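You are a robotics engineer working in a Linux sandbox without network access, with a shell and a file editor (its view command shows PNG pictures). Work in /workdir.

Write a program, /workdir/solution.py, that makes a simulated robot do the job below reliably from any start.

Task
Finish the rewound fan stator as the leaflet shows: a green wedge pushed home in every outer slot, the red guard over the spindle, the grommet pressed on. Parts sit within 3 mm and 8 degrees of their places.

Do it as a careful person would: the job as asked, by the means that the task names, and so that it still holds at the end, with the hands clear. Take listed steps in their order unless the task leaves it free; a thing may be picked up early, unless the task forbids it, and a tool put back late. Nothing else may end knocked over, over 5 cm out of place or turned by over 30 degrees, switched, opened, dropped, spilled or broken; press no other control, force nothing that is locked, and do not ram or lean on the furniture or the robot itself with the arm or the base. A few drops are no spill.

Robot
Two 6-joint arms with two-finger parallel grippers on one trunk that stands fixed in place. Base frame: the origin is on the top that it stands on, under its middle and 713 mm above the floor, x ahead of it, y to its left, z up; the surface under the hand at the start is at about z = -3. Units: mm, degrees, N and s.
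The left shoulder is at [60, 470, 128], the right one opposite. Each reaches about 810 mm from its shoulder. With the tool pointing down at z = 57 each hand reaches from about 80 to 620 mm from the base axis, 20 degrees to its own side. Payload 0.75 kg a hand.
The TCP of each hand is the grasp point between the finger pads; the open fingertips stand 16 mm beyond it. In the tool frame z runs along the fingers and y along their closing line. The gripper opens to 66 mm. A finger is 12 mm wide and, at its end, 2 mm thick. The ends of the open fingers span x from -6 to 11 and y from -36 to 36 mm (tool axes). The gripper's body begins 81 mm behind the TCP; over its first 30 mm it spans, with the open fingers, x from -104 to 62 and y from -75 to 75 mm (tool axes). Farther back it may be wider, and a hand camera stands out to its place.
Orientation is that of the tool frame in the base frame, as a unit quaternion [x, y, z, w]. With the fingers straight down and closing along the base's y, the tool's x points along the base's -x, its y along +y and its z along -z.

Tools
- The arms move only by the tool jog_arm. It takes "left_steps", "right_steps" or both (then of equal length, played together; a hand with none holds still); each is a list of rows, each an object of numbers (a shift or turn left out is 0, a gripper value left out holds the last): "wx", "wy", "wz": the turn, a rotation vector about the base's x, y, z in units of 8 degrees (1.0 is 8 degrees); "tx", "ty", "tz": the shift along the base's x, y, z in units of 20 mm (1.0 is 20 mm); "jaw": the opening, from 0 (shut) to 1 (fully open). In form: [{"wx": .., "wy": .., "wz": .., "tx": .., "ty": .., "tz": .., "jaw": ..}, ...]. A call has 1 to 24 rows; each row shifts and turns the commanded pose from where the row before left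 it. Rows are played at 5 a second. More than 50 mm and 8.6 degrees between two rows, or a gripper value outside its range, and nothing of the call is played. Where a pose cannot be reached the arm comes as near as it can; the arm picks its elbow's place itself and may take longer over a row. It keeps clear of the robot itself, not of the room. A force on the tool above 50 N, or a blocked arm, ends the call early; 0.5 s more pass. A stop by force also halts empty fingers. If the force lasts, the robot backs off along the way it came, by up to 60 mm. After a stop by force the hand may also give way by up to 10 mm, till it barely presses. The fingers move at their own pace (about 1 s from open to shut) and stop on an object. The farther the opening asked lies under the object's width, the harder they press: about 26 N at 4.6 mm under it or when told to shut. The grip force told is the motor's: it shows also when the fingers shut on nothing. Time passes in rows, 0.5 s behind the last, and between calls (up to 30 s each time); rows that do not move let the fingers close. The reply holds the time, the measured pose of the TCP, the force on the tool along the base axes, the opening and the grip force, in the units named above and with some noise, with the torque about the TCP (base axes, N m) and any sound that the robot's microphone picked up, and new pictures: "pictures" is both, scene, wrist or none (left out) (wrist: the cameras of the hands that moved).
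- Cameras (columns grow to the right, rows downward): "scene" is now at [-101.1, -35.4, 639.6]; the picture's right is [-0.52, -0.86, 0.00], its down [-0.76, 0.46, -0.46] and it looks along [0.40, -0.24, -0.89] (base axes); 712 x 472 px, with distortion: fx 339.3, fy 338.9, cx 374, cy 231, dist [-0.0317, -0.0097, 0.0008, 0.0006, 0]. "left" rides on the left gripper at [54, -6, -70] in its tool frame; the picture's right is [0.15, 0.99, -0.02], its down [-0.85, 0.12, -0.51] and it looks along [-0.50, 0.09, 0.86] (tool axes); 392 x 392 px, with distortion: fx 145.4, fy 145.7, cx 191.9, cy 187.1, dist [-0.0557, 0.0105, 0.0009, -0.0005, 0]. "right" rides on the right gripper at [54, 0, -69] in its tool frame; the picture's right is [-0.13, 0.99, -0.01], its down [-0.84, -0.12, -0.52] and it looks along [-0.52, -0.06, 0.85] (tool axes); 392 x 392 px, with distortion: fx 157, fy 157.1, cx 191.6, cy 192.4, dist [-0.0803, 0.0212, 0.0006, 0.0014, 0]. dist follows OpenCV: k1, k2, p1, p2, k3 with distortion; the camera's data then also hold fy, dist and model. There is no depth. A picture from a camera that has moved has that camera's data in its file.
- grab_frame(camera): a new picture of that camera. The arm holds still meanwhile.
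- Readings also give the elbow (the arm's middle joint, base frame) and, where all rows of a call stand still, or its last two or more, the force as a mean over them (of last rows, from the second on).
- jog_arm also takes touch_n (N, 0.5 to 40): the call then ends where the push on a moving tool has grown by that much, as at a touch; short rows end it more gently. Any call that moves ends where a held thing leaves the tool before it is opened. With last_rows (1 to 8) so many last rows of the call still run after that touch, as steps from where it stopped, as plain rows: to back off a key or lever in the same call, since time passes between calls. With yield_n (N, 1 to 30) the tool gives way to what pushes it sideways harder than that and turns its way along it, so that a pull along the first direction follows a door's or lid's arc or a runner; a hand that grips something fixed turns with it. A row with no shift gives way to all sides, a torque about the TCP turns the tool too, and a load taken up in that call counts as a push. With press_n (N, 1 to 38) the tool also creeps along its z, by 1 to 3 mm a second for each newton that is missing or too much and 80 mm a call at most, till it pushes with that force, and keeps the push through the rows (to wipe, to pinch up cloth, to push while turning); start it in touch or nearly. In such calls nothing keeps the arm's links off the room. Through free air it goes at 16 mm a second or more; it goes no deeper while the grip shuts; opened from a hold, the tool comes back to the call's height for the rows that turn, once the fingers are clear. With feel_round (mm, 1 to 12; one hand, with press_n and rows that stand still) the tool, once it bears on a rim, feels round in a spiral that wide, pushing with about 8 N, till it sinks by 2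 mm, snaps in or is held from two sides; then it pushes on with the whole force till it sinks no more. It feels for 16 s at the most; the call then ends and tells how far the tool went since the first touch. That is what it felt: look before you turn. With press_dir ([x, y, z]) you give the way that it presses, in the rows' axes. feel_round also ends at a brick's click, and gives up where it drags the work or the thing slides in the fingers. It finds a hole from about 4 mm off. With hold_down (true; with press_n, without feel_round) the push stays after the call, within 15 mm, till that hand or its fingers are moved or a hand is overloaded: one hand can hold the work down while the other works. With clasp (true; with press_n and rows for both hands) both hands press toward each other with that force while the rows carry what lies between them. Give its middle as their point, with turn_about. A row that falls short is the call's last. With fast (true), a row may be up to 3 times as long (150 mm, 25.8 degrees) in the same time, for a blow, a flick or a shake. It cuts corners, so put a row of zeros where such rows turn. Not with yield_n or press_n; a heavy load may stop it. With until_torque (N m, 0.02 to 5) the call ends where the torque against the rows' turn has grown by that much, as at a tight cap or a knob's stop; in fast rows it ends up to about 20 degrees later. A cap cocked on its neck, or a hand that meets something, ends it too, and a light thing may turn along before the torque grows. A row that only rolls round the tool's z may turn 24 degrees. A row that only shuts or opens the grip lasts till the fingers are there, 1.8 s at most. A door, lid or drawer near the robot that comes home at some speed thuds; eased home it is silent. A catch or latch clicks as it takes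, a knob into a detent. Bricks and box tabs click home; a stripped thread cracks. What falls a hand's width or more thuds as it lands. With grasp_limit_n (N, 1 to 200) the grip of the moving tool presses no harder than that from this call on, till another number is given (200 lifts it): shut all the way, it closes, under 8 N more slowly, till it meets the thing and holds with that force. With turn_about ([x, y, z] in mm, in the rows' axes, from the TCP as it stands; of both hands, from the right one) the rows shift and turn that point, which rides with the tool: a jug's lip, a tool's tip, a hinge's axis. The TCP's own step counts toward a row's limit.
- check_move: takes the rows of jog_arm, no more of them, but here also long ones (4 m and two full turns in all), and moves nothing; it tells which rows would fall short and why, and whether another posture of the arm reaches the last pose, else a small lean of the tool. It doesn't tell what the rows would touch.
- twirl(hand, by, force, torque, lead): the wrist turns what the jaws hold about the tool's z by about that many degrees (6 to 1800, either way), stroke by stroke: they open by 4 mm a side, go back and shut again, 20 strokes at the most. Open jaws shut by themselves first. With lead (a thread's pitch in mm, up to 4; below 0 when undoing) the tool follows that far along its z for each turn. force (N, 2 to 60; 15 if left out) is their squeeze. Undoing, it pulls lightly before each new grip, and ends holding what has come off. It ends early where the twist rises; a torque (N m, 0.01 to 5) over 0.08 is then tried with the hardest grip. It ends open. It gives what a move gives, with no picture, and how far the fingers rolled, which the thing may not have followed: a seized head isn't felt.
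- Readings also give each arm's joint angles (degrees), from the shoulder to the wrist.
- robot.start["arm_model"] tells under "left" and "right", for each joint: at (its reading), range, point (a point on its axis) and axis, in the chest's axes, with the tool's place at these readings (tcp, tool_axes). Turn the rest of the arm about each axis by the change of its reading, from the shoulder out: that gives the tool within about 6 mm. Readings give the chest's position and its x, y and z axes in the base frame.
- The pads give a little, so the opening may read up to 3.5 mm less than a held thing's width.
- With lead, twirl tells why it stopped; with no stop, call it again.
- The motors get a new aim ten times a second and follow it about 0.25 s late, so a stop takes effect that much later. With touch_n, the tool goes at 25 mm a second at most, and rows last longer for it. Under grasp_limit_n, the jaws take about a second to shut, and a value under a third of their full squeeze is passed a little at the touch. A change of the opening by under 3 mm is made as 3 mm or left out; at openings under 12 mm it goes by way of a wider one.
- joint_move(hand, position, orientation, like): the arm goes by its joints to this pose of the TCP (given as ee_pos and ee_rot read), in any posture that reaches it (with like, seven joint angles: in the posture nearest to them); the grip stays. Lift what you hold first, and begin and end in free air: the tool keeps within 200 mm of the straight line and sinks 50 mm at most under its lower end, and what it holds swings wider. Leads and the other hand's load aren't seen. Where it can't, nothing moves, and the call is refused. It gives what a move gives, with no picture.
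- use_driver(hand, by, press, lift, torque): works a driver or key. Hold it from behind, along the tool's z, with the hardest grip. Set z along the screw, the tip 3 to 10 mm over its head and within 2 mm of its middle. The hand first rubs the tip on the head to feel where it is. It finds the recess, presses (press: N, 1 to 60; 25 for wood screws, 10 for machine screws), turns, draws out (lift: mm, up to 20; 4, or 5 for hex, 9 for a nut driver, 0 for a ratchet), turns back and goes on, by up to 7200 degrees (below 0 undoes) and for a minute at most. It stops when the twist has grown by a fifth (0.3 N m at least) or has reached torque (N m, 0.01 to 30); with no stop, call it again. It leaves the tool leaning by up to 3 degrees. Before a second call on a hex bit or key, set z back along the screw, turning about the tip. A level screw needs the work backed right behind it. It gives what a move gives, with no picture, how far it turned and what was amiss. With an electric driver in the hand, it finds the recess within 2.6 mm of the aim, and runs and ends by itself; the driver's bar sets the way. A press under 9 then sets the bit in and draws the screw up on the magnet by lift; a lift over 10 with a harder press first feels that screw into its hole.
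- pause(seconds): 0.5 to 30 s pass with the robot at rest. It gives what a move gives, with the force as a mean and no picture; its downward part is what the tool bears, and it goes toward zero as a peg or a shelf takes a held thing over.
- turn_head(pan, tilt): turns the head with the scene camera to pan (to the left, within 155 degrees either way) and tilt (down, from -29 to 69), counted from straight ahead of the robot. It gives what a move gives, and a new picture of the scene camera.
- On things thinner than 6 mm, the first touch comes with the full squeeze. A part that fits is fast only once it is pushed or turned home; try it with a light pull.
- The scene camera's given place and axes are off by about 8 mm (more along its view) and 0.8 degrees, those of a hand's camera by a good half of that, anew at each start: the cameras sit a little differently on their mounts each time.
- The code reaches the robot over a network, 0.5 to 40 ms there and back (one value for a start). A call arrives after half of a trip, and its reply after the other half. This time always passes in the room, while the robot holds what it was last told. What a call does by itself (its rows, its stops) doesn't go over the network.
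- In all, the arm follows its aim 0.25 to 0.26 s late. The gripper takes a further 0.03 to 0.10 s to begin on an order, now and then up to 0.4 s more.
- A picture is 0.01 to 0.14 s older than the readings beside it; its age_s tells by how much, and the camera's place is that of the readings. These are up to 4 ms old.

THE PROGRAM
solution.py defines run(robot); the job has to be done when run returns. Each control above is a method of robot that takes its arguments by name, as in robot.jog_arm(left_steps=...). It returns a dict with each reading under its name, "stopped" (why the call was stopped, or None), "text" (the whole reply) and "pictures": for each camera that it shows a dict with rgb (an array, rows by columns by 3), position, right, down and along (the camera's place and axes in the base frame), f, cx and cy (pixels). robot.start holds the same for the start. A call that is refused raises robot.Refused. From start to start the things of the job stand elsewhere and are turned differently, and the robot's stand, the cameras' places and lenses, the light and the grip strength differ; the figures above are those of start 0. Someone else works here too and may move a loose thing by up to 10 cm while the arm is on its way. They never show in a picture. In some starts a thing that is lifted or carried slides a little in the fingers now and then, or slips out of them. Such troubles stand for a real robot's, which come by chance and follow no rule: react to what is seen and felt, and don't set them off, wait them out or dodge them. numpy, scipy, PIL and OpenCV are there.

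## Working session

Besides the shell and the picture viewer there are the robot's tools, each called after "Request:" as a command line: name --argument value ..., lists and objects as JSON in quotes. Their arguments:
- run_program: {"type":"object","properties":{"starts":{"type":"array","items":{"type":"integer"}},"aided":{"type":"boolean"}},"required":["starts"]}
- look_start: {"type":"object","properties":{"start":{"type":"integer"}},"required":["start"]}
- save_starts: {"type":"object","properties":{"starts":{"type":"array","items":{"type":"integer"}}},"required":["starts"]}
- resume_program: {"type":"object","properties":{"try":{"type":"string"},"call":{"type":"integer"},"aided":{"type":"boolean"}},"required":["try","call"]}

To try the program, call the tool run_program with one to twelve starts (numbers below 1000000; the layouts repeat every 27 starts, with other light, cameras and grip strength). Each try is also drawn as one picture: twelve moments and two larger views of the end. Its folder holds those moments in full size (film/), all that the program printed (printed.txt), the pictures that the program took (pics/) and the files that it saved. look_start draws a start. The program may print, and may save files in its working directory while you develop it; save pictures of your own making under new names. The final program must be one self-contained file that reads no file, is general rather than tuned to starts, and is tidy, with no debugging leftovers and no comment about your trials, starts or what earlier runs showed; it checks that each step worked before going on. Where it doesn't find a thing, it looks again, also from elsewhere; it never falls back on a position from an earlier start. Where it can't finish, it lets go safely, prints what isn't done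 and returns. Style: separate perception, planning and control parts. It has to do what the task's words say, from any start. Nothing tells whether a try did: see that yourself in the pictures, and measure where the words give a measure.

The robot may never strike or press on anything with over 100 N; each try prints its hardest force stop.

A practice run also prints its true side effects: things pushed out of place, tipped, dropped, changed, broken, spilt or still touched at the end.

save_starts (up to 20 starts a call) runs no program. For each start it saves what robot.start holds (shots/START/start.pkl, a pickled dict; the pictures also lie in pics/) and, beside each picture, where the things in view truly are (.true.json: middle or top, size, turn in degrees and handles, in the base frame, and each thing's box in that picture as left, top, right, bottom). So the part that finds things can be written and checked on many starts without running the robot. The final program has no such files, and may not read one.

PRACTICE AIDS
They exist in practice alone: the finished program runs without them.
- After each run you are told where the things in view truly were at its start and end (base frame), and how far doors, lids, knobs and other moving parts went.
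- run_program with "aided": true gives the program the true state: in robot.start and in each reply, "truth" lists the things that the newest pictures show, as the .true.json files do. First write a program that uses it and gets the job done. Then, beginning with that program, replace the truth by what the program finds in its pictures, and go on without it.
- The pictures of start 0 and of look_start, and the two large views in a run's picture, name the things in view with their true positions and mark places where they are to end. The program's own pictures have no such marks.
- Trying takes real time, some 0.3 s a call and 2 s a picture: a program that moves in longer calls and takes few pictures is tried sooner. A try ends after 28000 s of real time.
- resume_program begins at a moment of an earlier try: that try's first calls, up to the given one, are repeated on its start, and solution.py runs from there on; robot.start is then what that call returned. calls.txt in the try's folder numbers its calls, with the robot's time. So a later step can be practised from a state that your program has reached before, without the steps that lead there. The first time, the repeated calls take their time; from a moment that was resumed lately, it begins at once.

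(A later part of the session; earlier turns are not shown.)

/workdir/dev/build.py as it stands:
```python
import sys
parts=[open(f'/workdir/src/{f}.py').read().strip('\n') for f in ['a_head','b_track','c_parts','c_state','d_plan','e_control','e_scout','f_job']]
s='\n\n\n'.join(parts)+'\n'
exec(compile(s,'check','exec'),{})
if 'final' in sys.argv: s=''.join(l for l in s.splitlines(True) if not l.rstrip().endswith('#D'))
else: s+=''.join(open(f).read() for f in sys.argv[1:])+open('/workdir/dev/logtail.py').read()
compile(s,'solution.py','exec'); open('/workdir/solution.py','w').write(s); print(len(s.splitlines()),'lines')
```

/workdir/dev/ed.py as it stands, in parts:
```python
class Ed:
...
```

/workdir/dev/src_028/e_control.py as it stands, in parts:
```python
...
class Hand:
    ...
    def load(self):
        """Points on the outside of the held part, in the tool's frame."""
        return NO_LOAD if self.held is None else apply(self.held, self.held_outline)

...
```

Request:
run_program --starts '[81,82,83,84,85]' --aided true

```text
start 81: the program ran to its end; ended at 515 s after 117 calls; force stops 0; side effects: none; picture: runs/030_start81/film.png
truly, at the start (base frame, mm): red guard disc middle [307.0, 82.0, 14.0], turned -140.0 degrees; black rubber grommet middle [335.0, -384.0, 13.0], turned -68.0 degrees; green slot wedge middle [254.0, -68.0, 23.0], turned -82.0 degrees; green slot wedge middle [267.0, -285.0, 23.0], turned 88.0 degrees; green slot wedge middle [270.0, -307.0, 23.0], turned 120.0 degrees; green slot wedge middle [273.0, -334.0, 23.0], turned 111.0 degrees; green slot wedge middle [301.0, -269.0, 23.0], turned -62.0 degrees; green slot wedge middle [309.0, -324.0, 23.0], turned -88.0 degrees; green slot wedge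 middle [357.0, -332.0, 23.0], turned -106.0 degrees; rewound fan stator middle [290.0, -169.0, 61.0], turned -82.0 degrees; stator leaflet middle [491.0, -137.0, 125.0], turned -82.0 degrees; wedging board middle [290.0, -169.0, 17.0], turned -82.0 degrees; work cloth middle [615.0, 100.0, -2.0], its own corners [[283.0, 457.0, -1.0], [441.0, -344.0, -2.0], [906.0, -218.0, -2.0], [798.0, 510.0, -1.0]], 100% lying open
truly, at the end (base frame, mm): red guard disc middle [357.0, -34.0, 10.0], turned 165.0 degrees; black rubber grommet middle [335.0, -384.0, 13.0], turned -68.0 degrees; green slot wedge middle [254.0, -68.0, 23.0], turned -82.0 degrees; green slot wedge middle [250.0, -34.0, 23.0], turned 96.0 degrees; green slot wedge middle [245.0, -1.0, 23.0], turned 98.0 degrees; green slot wedge middle [296.0, -62.0, 23.0], turned -82.0 degrees; green slot wedge middle [292.0, -29.0, 23.0], turned 96.0 degrees; green slot wedge middle [293.0, 22.0, 23.0], turned 96.0 degrees; green slot wedge middle [267.0, -285.0, 23.0], turned 88.0 degrees; green slot wedge middle [270.0, -307.0, 23.0], turned 120.0 degrees; green slot wedge middle [273.0, -334.0, 23.0], turned 111.0 degrees; green slot wedge middle [301.0, -269.0, 23.0], turned -62.0 degrees; green slot wedge middle [309.0, -324.0, 23.0], turned -88.0 degrees; green slot wedge middle [357.0, -332.0, 23.0], turned -106.0 degrees; rewound fan stator middle [290.0, -169.0, 61.0], turned -82.0 degrees; wedging board middle [290.0, -169.0, 17.0], turned -82.0 degrees
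Setback: staged slip. Looking again.
Setback: the guard is not to be seen. Looking again.
Setback: the guard is not to be seen. Looking again.
Setback: the guard is not to be seen. Looking again.
Giving up: the guard is not to be seen.
Not done: the guard, the grommet.

start 82: the program ran to its end; ended at 458 s after 170 calls; force stops 0; side effects: none; picture: runs/030_start82/film.png
truly, at the start (base frame, mm): red guard disc middle [152.0, 83.0, 11.0], turned 162.0 degrees; black rubber grommet middle [229.0, -363.0, 10.0], turned 61.0 degrees; green slot wedge middle [200.0, 53.0, 19.0], turned -97.0 degrees; green slot wedge middle [194.0, -227.0, 19.0], turned -130.0 degrees; green slot wedge middle [182.0, -262.0, 19.0], turned -85.0 degrees; green slot wedge middle [185.0, -294.0, 19.0], turned 95.0 degrees; green slot wedge middle [234.0, -222.0, 19.0], turned 111.0 degrees; green slot wedge middle [204.0, -265.0, 19.0], turned 89.0 degrees; green slot wedge middle [248.0, -279.0, 19.0], turned 85.0 degrees; stator leaflet middle [395.0, -106.0, 126.0], turned -85.0 degrees; rewound fan stator middle [192.0, -128.0, 56.0], turned -85.0 degrees; wedging board middle [192.0, -128.0, 14.0], turned -85.0 degrees; ball bearing middle [646.0, 208.0, 59.0], turned -85.0 degrees; part wound stator middle [646.0, 206.0, 54.0], turned -85.0 degrees
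truly, at the end (base frame, mm): red guard disc middle [191.0, -127.0, 58.0], turned 147.0 degrees; black rubber grommet middle [192.0, -128.0, 99.0], turned 94.0 degrees; green slot wedge middle [161.0, -57.0, 19.0], turned 93.0 degrees; green slot wedge middle [160.0, 3.0, 19.0], turned -85.0 degrees; green slot wedge middle [158.0, 35.0, 19.0], turned -79.0 degrees; green slot wedge middle [220.0, -5.0, 19.0], turned 78.0 degrees; green slot wedge middle [201.0, 6.0, 19.0], turned 95.0 degrees; green slot wedge middle [200.0, 53.0, 19.0], turned -97.0 degrees; green slot wedge middle [194.0, -227.0, 19.0], turned -130.0 degrees; green slot wedge middle [182.0, -262.0, 19.0], turned -85.0 degrees; green slot wedge middle [185.0, -294.0, 19.0], turned 95.0 degrees; green slot wedge middle [234.0, -222.0, 19.0], turned 111.0 degrees; green slot wedge middle [204.0, -265.0, 19.0], turned 89.0 degrees; green slot wedge middle [248.0, -278.0, 19.0], turned 85.0 degrees; rewound fan stator middle [192.0, -128.0, 56.0], turned -85.0 degrees; wedging board middle [192.0, -128.0, 14.0], turned -85.0 degrees
truly, parts that move: red side cutters handle turns from 0 (shut) to 38 (open) degrees: -0 at the start, -0 to -0 on the way, -0 at the end
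Setback: staged slip. Looking again.
Setback: staged slip. Looking again.
The wedges, guard and grommet are all home.

start 83: the program ran to its end; ended at 448 s after 166 calls; force stops 0; side effects: none; picture: runs/030_start83/film.png
truly, at the start (base frame, mm): red guard disc middle [291.0, 150.0, 12.0], turned -152.0 degrees; black rubber grommet middle [332.0, -332.0, 11.0], turned -81.0 degrees; green slot wedge middle [265.0, -15.0, 20.0], turned 99.0 degrees; green slot wedge middle [260.0, 18.0, 20.0], turned 105.0 degrees; green slot wedge middle [249.0, 67.0, 20.0], turned -56.0 degrees; green slot wedge middle [307.0, -24.0, 20.0], turned -116.0 degrees; green slot wedge middle [301.0, 25.0, 20.0], turned 99.0 degrees; green slot wedge middle [299.0, 76.0, 20.0], turned 96.0 degrees; green slot wedge middle [286.0, -235.0, 20.0], turned 116.0 degrees; green slot wedge middle [324.0, -243.0, 20.0], turned -89.0 degrees; green slot wedge middle [322.0, -274.0, 20.0], turned -48.0 degrees; green slot wedge middle [339.0, -211.0, 20.0], turned 99.0 degrees; green slot wedge middle [344.0, -244.0, 20.0], turned -73.0 degrees; green slot wedge middle [355.0, -289.0, 20.0], turned -88.0 degrees; stator leaflet middle [503.0, -76.0, 128.0], turned -81.0 degrees; rewound fan stator middle [302.0, -113.0, 58.0], turned -81.0 degrees
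truly, at the end (base frame, mm): red guard disc middle [302.0, -112.0, 60.0], turned -165.0 degrees; black rubber grommet middle [302.0, -112.0, 102.0], turned -47.0 degrees; green slot wedge middle [265.0, -14.0, 20.0], turned 99.0 degrees; green slot wedge middle [260.0, 19.0, 20.0], turned 105.0 degrees; green slot wedge middle [250.0, 67.0, 20.0], turned -56.0 degrees; green slot wedge middle [307.0, -24.0, 20.0], turned -116.0 degrees; green slot wedge middle [301.0, 25.0, 20.0], turned 99.0 degrees; green slot wedge middle [299.0, 77.0, 20.0], turned 96.0 degrees; green slot wedge middle [286.0, -235.0, 20.0], turned 116.0 degrees; green slot wedge middle [325.0, -243.0, 20.0], turned -89.0 degrees; green slot wedge middle [323.0, -274.0, 20.0], turned -48.0 degrees; green slot wedge middle [339.0, -211.0, 20.0], turned 99.0 degrees; green slot wedge middle [344.0, -244.0, 20.0], turned -73.0 degrees; green slot wedge middle [356.0, -289.0, 20.0], turned -88.0 degrees; rewound fan stator middle [302.0, -112.0, 58.0], turned -81.0 degrees; wedging board middle [302.0, -113.0, 15.0], turned -81.0 degrees
Setback: staged slip. Looking again.
Setback: staged slip. Looking again.
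The wedges, guard and grommet are all home.

start 84: the program ran to its end; ended at 472 s after 150 calls; force stops 0; side effects: none; picture: runs/030_start84/film.png
truly, at the start (base frame, mm): red guard disc middle [294.0, 17.0, 12.0], turned 68.0 degrees; black rubber grommet middle [284.0, -436.0, 11.0], turned 80.0 degrees; green slot wedge middle [269.0, -115.0, 20.0], turned 93.0 degrees; green slot wedge middle [249.0, -31.0, 20.0], turned 122.0 degrees; green slot wedge middle [298.0, -35.0, 20.0], turned -84.0 degrees; green slot wedge middle [242.0, -310.0, 20.0], turned 108.0 degrees; green slot wedge middle [230.0, -360.0, 20.0], turned 106.0 degrees; green slot wedge middle [227.0, -412.0, 20.0], turned 61.0 degrees; green slot wedge middle [273.0, -324.0, 20.0], turned -65.0 degrees; green slot wedge middle [279.0, -357.0, 20.0], turned 103.0 degrees; green slot wedge middle [313.0, -395.0, 20.0], turned 74.0 degrees; rewound fan stator middle [270.0, -227.0, 58.0], turned -90.0 degrees; stator leaflet middle [474.0, -221.0, 121.0], turned -90.0 degrees; wedging board middle [270.0, -227.0, 15.0], turned -90.0 degrees
truly, at the end (base frame, mm): red guard disc middle [271.0, -227.0, 60.0], turned 53.0 degrees; black rubber grommet middle [278.0, -470.0, 16.0], turned 9.0 degrees; green slot wedge middle [269.0, -114.0, 20.0], turned 93.0 degrees; green slot wedge middle [249.0, -90.0, 20.0], turned -96.0 degrees; green slot wedge middle [249.0, -30.0, 20.0], turned 122.0 degrees; green slot wedge middle [291.0, -123.0, 20.0], turned 98.0 degrees; green slot wedge middle [291.0, -90.0, 20.0], turned 84.0 degrees; green slot wedge middle [298.0, -35.0, 20.0], turned -84.0 degrees; green slot wedge middle [242.0, -309.0, 20.0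], turned 108.0 degrees; green slot wedge middle [230.0, -360.0, 20.0], turned 106.0 degrees; green slot wedge middle [227.0, -411.0, 20.0], turned 61.0 degrees; green slot wedge middle [273.0, -324.0, 20.0], turned -65.0 degrees; green slot wedge middle [279.0, -357.0, 20.0], turned 103.0 degrees; green slot wedge middle [313.0, -395.0, 20.0], turned 74.0 degrees; rewound fan stator middle [271.0, -227.0, 58.0], turned -90.0 degrees; wedging board middle [271.0, -227.0, 15.0], turned -90.0 degrees
Setback: staged slip. Looking again.
Setback: staged slip. Looking again.
Setback: the grommet is no longer where it lay. Looking again.
Setback: the grommet is no longer where it lay. Looking again.
Giving up: the grommet is no longer where it lay.
Not done: the grommet.

start 85: the program ran to its end; ended at 575 s after 166 calls; force stops 0; side effects: none; picture: runs/030_start85/film.png
truly, at the start (base frame, mm): red guard disc middle [322.0, 30.0, 10.0], turned 60.0 degrees; black rubber grommet middle [212.0, -416.0, 9.0], turned -132.0 degrees; green slot wedge middle [249.0, -293.0, 18.0], turned -103.0 degrees; green slot wedge middle [229.0, -336.0, 18.0], turned -115.0 degrees; green slot wedge middle [262.0, -359.0, 18.0], turned -107.0 degrees; green slot wedge middle [275.0, -294.0, 18.0], turned -125.0 degrees; green slot wedge middle [269.0, -326.0, 18.0], turned 123.0 degrees; green slot wedge middle [286.0, -376.0, 18.0], turned 77.0 degrees; rewound fan stator middle [278.0, -190.0, 56.0], turned -94.0 degrees; stator leaflet middle [481.0, -200.0, 122.0], turned -94.0 degrees; wedging board middle [278.0, -190.0, 13.0], turned -94.0 degrees
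truly, at the end (base frame, mm): red guard disc middle [278.0, -190.0, 58.0], turned 47.0 degrees; black rubber grommet middle [260.0, -253.0, 9.0], turned 1.0 degrees; green slot wedge middle [264.0, -85.0, 18.0], turned 79.0 degrees; green slot wedge middle [267.0, -51.0, 18.0], turned 92.0 degrees; green slot wedge middle [269.0, -18.0, 18.0], turned 86.0 degrees; green slot wedge middle [308.0, -107.0, 18.0], turned 53.0 degrees; green slot wedge middle [309.0, -54.0, 18.0], turned 86.0 degrees; green slot wedge middle [311.0, -21.0, 18.0], turned 86.0 degrees; green slot wedge middle [249.0, -293.0, 18.0], turned -103.0 degrees; green slot wedge middle [229.0, -335.0, 18.0], turned -115.0 degrees; green slot wedge middle [268.0, -382.0, 3.0], turned 73.0 degrees; green slot wedge middle [274.0, -324.0, 3.0], turned 90.0 degrees; green slot wedge middle [265.0, -343.0, 3.0], turned -94.0 degrees; green slot wedge middle [286.0, -376.0, 18.0], turned 77.0 degrees; rewound fan stator middle [278.0, -190.0, 56.0], turned -94.0 degrees; wedging board middle [278.0, -190.0, 13.0], turned -94.0 degrees
truly, parts that move: red side cutters handle turns from 0 (shut) to 38 (open) degrees: -0 at the start, -0 to -0 on the way, -0 at the end
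Setback: staged slip. Looking again.
Setback: staged slip. Looking again.
Setback: the grommet is not to be seen. Looking again.
Setback: the grommet is not to be seen. Looking again.
Giving up: the grommet is not to be seen.
Not done: the grommet.
```

```bash
cd /workdir && for s in 81 84 85; do grep -E "NOTE|TROUBLE|^[0-9]+ (guard|grommet) |hover" runs/030_start$s/out.txt | cut -c1-150 | head -24; python - <<EOF
import pickle
L=pickle.load(open('runs/030_start$s/log.pkl','rb'))
T=[t for t in L[-1][2]['truth'] if 'guard' in t['name'] or 'grommet' in t['name']]
print([(t['name'],t['centre'],t['tilt']) for t in T])
EOF
done; python - <<'EOF'
import pickle,cv2,numpy as np
ims=[]
for s,name in ((81,'guard'),(84,'grommet'),(85,'grommet')):
    L=pickle.load(open(f'/workdir/runs/030_start{s}/log.pkl','rb'))
    C=[]
    for n,k,o in L[-24:]:
        if 'right' in o.get('pictures',{}):
            for t in o['truth']:
                if name in t['name']:
                    b=t.get('box') or t.get('boxes')
                    if isinstance(b,dict): b=b.get('right')
                    if b is not None: C.append(((b[2]-b[0])*(b[3]-b[1]),b,o['pictures']['right']['rgb']))
    if not C: print(L[-1][2]['truth'][0]); continue
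    C.sort(key=lambda c:-c[0]); row=[]
    for a,b,im in C[:3]:
        c=((b[0]+b[2])/2,(b[1]+b[3])/2); row.append(cv2.resize(cv2.getRectSubPix(np.array(im,np.uint8),(130,130),c),None,fx=2.4,fy=2.4,interpolation=cv2.INTER_CUBIC))
    ims.append(np.hstack(row))
if ims: cv2.imwrite('/workdir/dev/m.png',np.vstack(ims)[...,::-1])
EOF
```

```text
16 guard [(array([-247.18,   51.13,    0.18]), 0.95), (array([ 68.65, -40.36,  49.93]), 0.17), (array([-168.  , -226.  ,   -8.82]), 0.0), (array([-0.3
16 grommet [(array([219.47,  16.38,   0.34]), 0.91), (array([219.47,  16.38,   0.34]), 0.91), (array([219.47,  16.38,   0.34]), 0.91), (array([219.46,
17  hover 1.0 [ 0.31 -0.16 -0.01]
22 NOTE slipping at [-70.85  33.34 140.58]
24 TROUBLE staged slip
39 guard [(array([-126.55,   88.63,   -6.11]), 0.37), (array([-125.82,   86.93,   -1.22]), 0.41), (array([ 68.54, -41.15,  49.3 ]), 0.16), (array([  1
39 grommet [(array([219.42,  16.44,   0.41]), 0.87), (array([219.42,  16.44,   0.41]), 0.87), (array([219.42,  16.44,   0.41]), 0.87), (array([219.42,
39 NOTE wide views
47 guard [(array([-125.9 ,   88.69,   -4.45]), 0.39), (array([-125.75,   86.81,   -1.14]), 0.41), (array([ 0.9 , 59.73, 50.21]), 0.21), (array([ 68.63
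47 grommet [(array([219.37,  16.49,   0.43]), 0.86), (array([219.37,  16.49,   0.44]), 0.86), (array([219.37,  16.49,   0.44]), 0.86), (array([219.37,
47 TROUBLE the guard is not to be seen
62 guard [(array([-125.96,   89.8 ,   -6.41]), 0.37), (array([-125.52,   87.05,   -1.29]), 0.4), (array([ 66.27, -39.52,  50.61]), 0.1), (array([ 0.39
62 grommet [(array([219.4 ,  16.42,   0.39]), 0.89), (array([219.4 ,  16.42,   0.39]), 0.89), (array([219.39,  16.42,   0.39]), 0.89), (array([219.39,
62 NOTE wide views
70 guard [(array([-126.17,   89.39,   -5.07]), 0.38), (array([-125.5 ,   86.92,   -1.25]), 0.4), (array([-206.67, -222.61,   -8.83]), 0.13), (array([ 
70 grommet [(array([219.36,  16.47,   0.44]), 0.88), (array([219.36,  16.46,   0.44]), 0.88), (array([219.36,  16.46,   0.45]), 0.88), (array([219.36,
70 TROUBLE the guard is not to be seen
85 guard [(array([-125.83,   89.51,   -6.08]), 0.39), (array([-125.49,   87.01,   -1.06]), 0.41), (array([ 68.53, -40.86,  50.17]), 0.16), (array([-2.
85 grommet [(array([219.39,  16.42,   0.39]), 0.89), (array([219.39,  16.42,   0.39]), 0.89), (array([219.39,  16.41,   0.39]), 0.89), (array([219.39,
85 NOTE wide views
93 guard [(array([-125.45,   89.05,   -4.82]), 0.39), (array([-125.4 ,   86.8 ,   -1.04]), 0.4), (array([ 2.12, 60.53, 49.75]), 0.21), (array([-210.14
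93 grommet [(array([219.34,  16.41,   0.51]), 0.87), (array([219.34,  16.41,   0.51]), 0.87), (array([219.34,  16.41,   0.51]), 0.87), (array([219.34,
93 TROUBLE the guard is not to be seen
108 guard [(array([-125.94,   89.38,   -6.21]), 0.39), (array([-124.98,   86.56,   -1.06]), 0.4), (array([ 65.14, -36.99,  48.99]), 0.11), (array([  0
[('red guard disc', [357.0, -34.0, 10.0], 158), ('black rubber grommet', [335.0, -384.0, 13.0], 0)]
16 guard [(array([-244.11,   25.17,    0.54]), 0.96), (array([-244.11,   25.17,    0.55]), 0.96), (array([  1.23, -59.55,  49.27]), 0.18), (array([ 63
16 grommet [(array([209.11,  12.77,   0.19]), 0.98), (array([209.1 ,  12.77,   0.2 ]), 0.98), (array([209.1 ,  12.77,   0.2 ]), 0.98), (array([209.11,
17  hover 1.0 [-0.13  0.01  0.  ]
21 NOTE slipping at [-243.04   24.81   44.71]
23 TROUBLE staged slip
39 guard [(array([-243.11,   25.01,    0.64]), 0.97), (array([-243.12,   25.01,    0.64]), 0.97), (array([-243.12,   25.02,    0.63]), 0.97), (array([
39 grommet [(array([209.08,  12.86,   0.24]), 0.98), (array([209.07,  12.85,   0.24]), 0.98), (array([209.07,  12.85,   0.24]), 0.98), (array([209.07,
41  hover 1.0 [-0.11 -0.09  0.  ]
90  hover 0.98 [-0.03  0.08  0.  ]
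96 NOTE slipping at [187.21  19.14 122.17]
98 TROUBLE staged slip
113 grommet [(array([246.46,   7.23,   2.13]), 0.59), (array([-112.16,   -0.33,   -0.69]), 0.42), (array([ 0.09,  7.8 , 47.55]), 0.36), (array([-150.6
114  hover 0.39 [-0.33  1.31  0.02]
114 TROUBLE the grommet is no longer where it lay
130 grommet [(array([246.32,   7.16,   2.38]), 0.6), (array([-110.35,   -0.24,   -1.13]), 0.41), (array([-1.72,  5.99, 48.5 ]), 0.27), (array([-150.99
131  hover 0.35 [-0.02  1.4   0.01]
131 TROUBLE the grommet is no longer where it lay
147 grommet [(array([246.56,   7.23,   1.96]), 0.59), (array([-110.48,   -0.19,   -1.37]), 0.41), (array([-0.11,  3.81, 49.75]), 0.36), (array([-150.7
148  hover 0.39 [-1.07  0.82  0.01]
148 TROUBLE the grommet is no longer where it lay
[('red guard disc', [271.0, -227.0, 60.0], 0), ('black rubber grommet', [278.0, -470.0, 16.0], 90)]
16 guard [(array([-223.18,   28.03,    0.38]), 0.99), (array([-223.18,   28.03,    0.38]), 0.99), (array([-223.18,   28.03,    0.38]), 0.99), (array([
16 grommet [(array([230.45, -48.99,   0.13]), 0.98), (array([230.45, -49.  ,   0.13]), 0.98), (array([230.45, -48.99,   0.13]), 0.98), (array([230.45,
18  hover 1.0 [-0.    0.03 -0.  ]
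23 NOTE slipping at [-222.03   27.48   77.76]
25 TROUBLE staged slip
40 guard [(array([-221.92,   27.63,    0.4 ]), 0.99), (array([ 63.3 , -34.05,  47.96]), 0.13), (array([-134.  , -226.  ,   -8.74]), 0.0), (array([-188
40 grommet [(array([230.35, -48.92,   0.14]), 0.98), (array([-220.26,   27.26,    2.47]), 0.57), (array([173.6 ,  -0.59,  -0.31]), 0.32), (array([-201
42  hover 1.0 [-0.02 -0.03 -0.  ]
89  hover 1.0 [-0.11  0.18  0.  ]
94 NOTE slipping at [ 97.04   7.4  135.34]
96 TROUBLE staged slip
111 grommet [(array([ 0.46,  0.29, 48.9 ]), 0.45), (array([152.03,  -0.58,  -0.37]), 0.27), (array([-200.69,  133.63,   -8.35]), 0.34), (array([ -20.4
111 NOTE wide views
119 grommet [(array([ 0.58, -0.7 , 49.08]), 0.49), (array([135.62,  -1.1 ,  -0.41]), 0.3), (array([-199.85,  133.23,   -7.01]), 0.32), (array([153.15,
119 TROUBLE the grommet is not to be seen
134 grommet [(array([ 0.41, -0.09, 48.64]), 0.46), (array([150.48,  -0.68,   0.45]), 0.26), (array([-200.69,  133.75,   -8.85]), 0.3), (array([ -23.84
134 NOTE wide views
142 grommet [(array([ 0.35, -0.95, 48.93]), 0.52), (array([133.53,  -0.72,  -1.48]), 0.26), (array([-198.01,  132.91,   -6.72]), 0.27), (array([150.71
142 TROUBLE the grommet is not to be seen
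157 grommet [(array([ 0.18,  0.73, 48.77]), 0.47), (array([151.23,  -0.89,  -0.13]), 0.24), (array([-200.78,  132.45,   -8.18]), 0.33), (array([ -35.6
157 NOTE wide views
165 grommet [(array([ 0.28, -0.52, 49.  ]), 0.51), (array([135.27,  -1.02,  -0.57]), 0.28), (array([-200.31,  132.51,   -7.44]), 0.29), (array([151.28
165 TROUBLE the grommet is not to be seen
[('red guard disc', [278.0, -190.0, 58.0], 0), ('black rubber grommet', [260.0, -253.0, 9.0], 0)]
{'name': 'red guard disc', 'centre': [357.0, -34.0, 10.0], 'size': [54.0, 54.0, 17.0], 'yaw': 165.0, 'tilt': 158, 'foot_top_z': [-11.0, 31.0]}
{'name': 'red guard disc', 'centre': [271.0, -227.0, 60.0], 'size': [54.0, 54.0, 16.0], 'yaw': 53.0, 'tilt': 0, 'foot_top_z': [52.0, 68.0]}
{'name': 'red guard disc', 'centre': [278.0, -190.0, 58.0], 'size': [54.0, 54.0, 16.0], 'yaw': 47.0, 'tilt': 0, 'foot_top_z': [50.0, 66.0]}
```

```bash
cd /workdir && python - <<'EOF'
import glob,re
for name in ('guard','grommet'):
    v=[]
    for f in glob.glob('runs/02[0-9]_*/out.txt'):
        for l in open(f):
            if re.match(rf'\d+ {name} \[',l):
                s=[float(x) for x in re.findall(r'\), ([\d.]+)\)',l)]
                if s: v.append((max(s),f[5:16],l.split()[0]))
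    print(name,len(v),sorted(v)[:8])
EOF
```

```text
guard 122 [(0.15, '022_start55', '393'), (0.94, '027_start60', '16'), (0.94, '028_start72', '16'), (0.95, '022_start36', '16'), (0.95, '022_start45', '16'), (0.95, '022_start48', '16'), (0.96, '021_start4/', '16'), (0.96, '023_start2/', '74')]
grommet 122 [(0.86, '028_start75', '16'), (0.88, '022_start49', '16'), (0.88, '026_start5/', '16'), (0.88, '027_start59', '16'), (0.89, '025_start5/', '16'), (0.89, '025_start5/', '42'), (0.89, '025_start5/', '76'), (0.89, '026_start5/', '45')]
```

```bash
cd /workdir && grep -hE "^[0-9]+  hover" runs/02[0-8]_*/out.txt | awk '{print $3}' | sort -n | head -14 | tr '\n' ' '; echo; grep -hE "^[0-9]+  seated [0-9]" runs/02[0-8]_*/out.txt | awk '$4>0.2{print $4}' | sort -n | head -30 | tr '\n' ' '; echo; grep -hE "^[0-9]+  held" runs/02[0-8]_*/out.txt | awk '{print $3}' | sort -n | head -14 | tr '\n' ' '; grep -n "likeness [<>]" src/*
```

```text
0.1 0.11 0.13 0.83 0.84 0.85 0.85 0.86 0.86 0.86 0.87 0.88 0.88 0.88 
0.21 0.23 0.24 0.28 0.34 0.64 0.7 0.71 0.8 0.8 0.81 0.83 0.84 0.86 0.86 0.87 0.87 0.88 0.88 0.88 0.88 0.88 0.89 0.89 0.89 0.89 0.89 0.89 0.89 0.89 
0.0 0.0 0.0 0.0 0.0 0.0 0.0 0.0 0.0 0.0 0.0 0.0 0.0 0.0 src/c_parts.py:245:            if likeness > 0.62:
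src/c_parts.py:331:        return part if likeness > 0.55 else None
src/c_state.py:93:        if likeness > 0.6:
src/c_state.py:104:        if likeness > 0.64:
src/c_state.py:112:        if likeness < 0.6:
src/c_state.py:119:        if likeness < 0.6:
src/c_state.py:127:        if likeness < 0.6:
src/c_state.py:139:        return seen if likeness > 0.7 and distance(seen, held) > negligible else held
src/c_state.py:146:        return seen if likeness > 0.5 else held
```

```bash
cd /workdir && cat > /tmp/e1.py <<'EOF'
exec(open('/workdir/dev/ed.py').read())
e=Ed('c_parts.py')
e('''def in_sight(picture''','''RECOGNISED = 0.62  # the likeness, from 0 to 1, at which a part counts as seen


def in_sight(picture''')
e("likeness > 0.62","likeness > RECOGNISED"); e("likeness > 0.55","likeness > RECOGNISED")
e=Ed('c_state.py')
e("likeness > 0.6:","likeness > RECOGNISED:"); e("likeness > 0.64:","likeness > RECOGNISED:"); e("likeness < 0.6:","likeness < RECOGNISED:",3)
EOF
python /tmp/e1.py; python dev/build.py final; python dev/lint.py | head -5; awk 'length>110' solution.py; grep -nE "say\(|#D|\.tag|quality|open\(|pickle|truth" solution.py; grep -nE "^\s*#|  # " solution.py | grep -v "====" ; sed -n '/^def board_sightings/,+3p' solution.py; grep -n -B3 "^def board_sightings" solution.py; md5sum solution.py; rm -rf dev/src_031; cp -r src dev/src_031
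```

```text
2019 lines
once: []
measure unused set() undefined {'RESTING'}
work unused set() undefined {'trouble'}
see_through unused set() undefined {'trouble'}
attrs: ['NamedTuple', 'Refused', 'T', '_replace', 'align_vectors', 'all', 'any', 'append', 'argmax', 'argmin', 'as_matrix', 'as_quat', 'as_rotvec', 'astype', 'bore', 'copy', 'cost', 'edges', 'extend', 'from_matrix', 'from_quat', 'get', 'grab_frame', 'grip', 'height', 'home', 'items', 'jog_arm', 'join', 'joint_move', 'lru_cache', 'max', 'mean', 'min', 'name', 'namedtuple', 'partition', 'pop', 'prod', 'product', 'radius', 'ravel', 'repeat', 'reshape', 'rim', 'round', 'setdefault', 'share', 'short', 'snapped', 'sort', 'squeeze', 'start', 'sum', 'suppress', 'tint', 'tolist', 'turn_head', 'waist']
35:# Geometry
135:    radius: float   # of its widest rim
136:    rim: tuple      # heights of that rim's lower and upper edge
138:    waist: float    # radius where the fingers take it
139:    bore: float     # radius of the hole in its top
140:    tint: tuple     # weights of red, green and blue that make it stand out
141:    home: float     # height of its underside over the board once it is fitted
142:    grip: float     # height of the fingertips on it
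143:    squeeze: float  # N, while it is carried
144:    push: float     # N at most, while it is put on
145:    snaps: bool     # whether it is heard to go home
272:# Perception: pictures, and where the hand truly is against the board
714:# Perception: the loose parts
717:RECOGNISED = 0.62  # the likeness, from 0 to 1, at which a part counts as seen
1047:# Perception: the state of the work
1106:    # How far a part may be from where it is expected: shifts and turns along its own axes.
1189:# Planning
1377:# Control
1663:    # Places of the fingertips over the board, with the tool's yaw and lean in degrees.
1735:# The job
1849:        # Fingers that hold a wedge aslant would meet the coils, so they only start it.
def board_sightings(robot):
    """Rough poses of the board from the scene camera, the head turning on for each further one."""
    workspace, yaws = (280, -100, 5), np.arange(-135, -44, 2.5) * DEG
    for gaze in (None, (-30, 55), (0, 55), (-55, 55), (-30, 65)):
1647-        return entered
1648-
1649-
1650:def board_sightings(robot):
a8803f928d361fb377b70409606ba3ca  solution.py
```

```bash
cd /workdir && cat > /tmp/e1.py <<'EOF'
exec(open('/workdir/dev/ed.py').read())
bar='# '+'='*86+'\n'
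e=Ed('e_scout.py'); e('def board_sightings',bar+'# Control: looking about\n'+bar+'\ndef board_sightings')
e=Ed('e_control.py'); e('# Control\n','# Control: arm and hand\n')
EOF
python /tmp/e1.py; python dev/build.py final; rm -rf dev/src_031; cp -r src dev/src_031; md5sum solution.py
```

```text
2023 lines
9b8adc4a3fbb1de72638df6a8ac4e22a  solution.py
```

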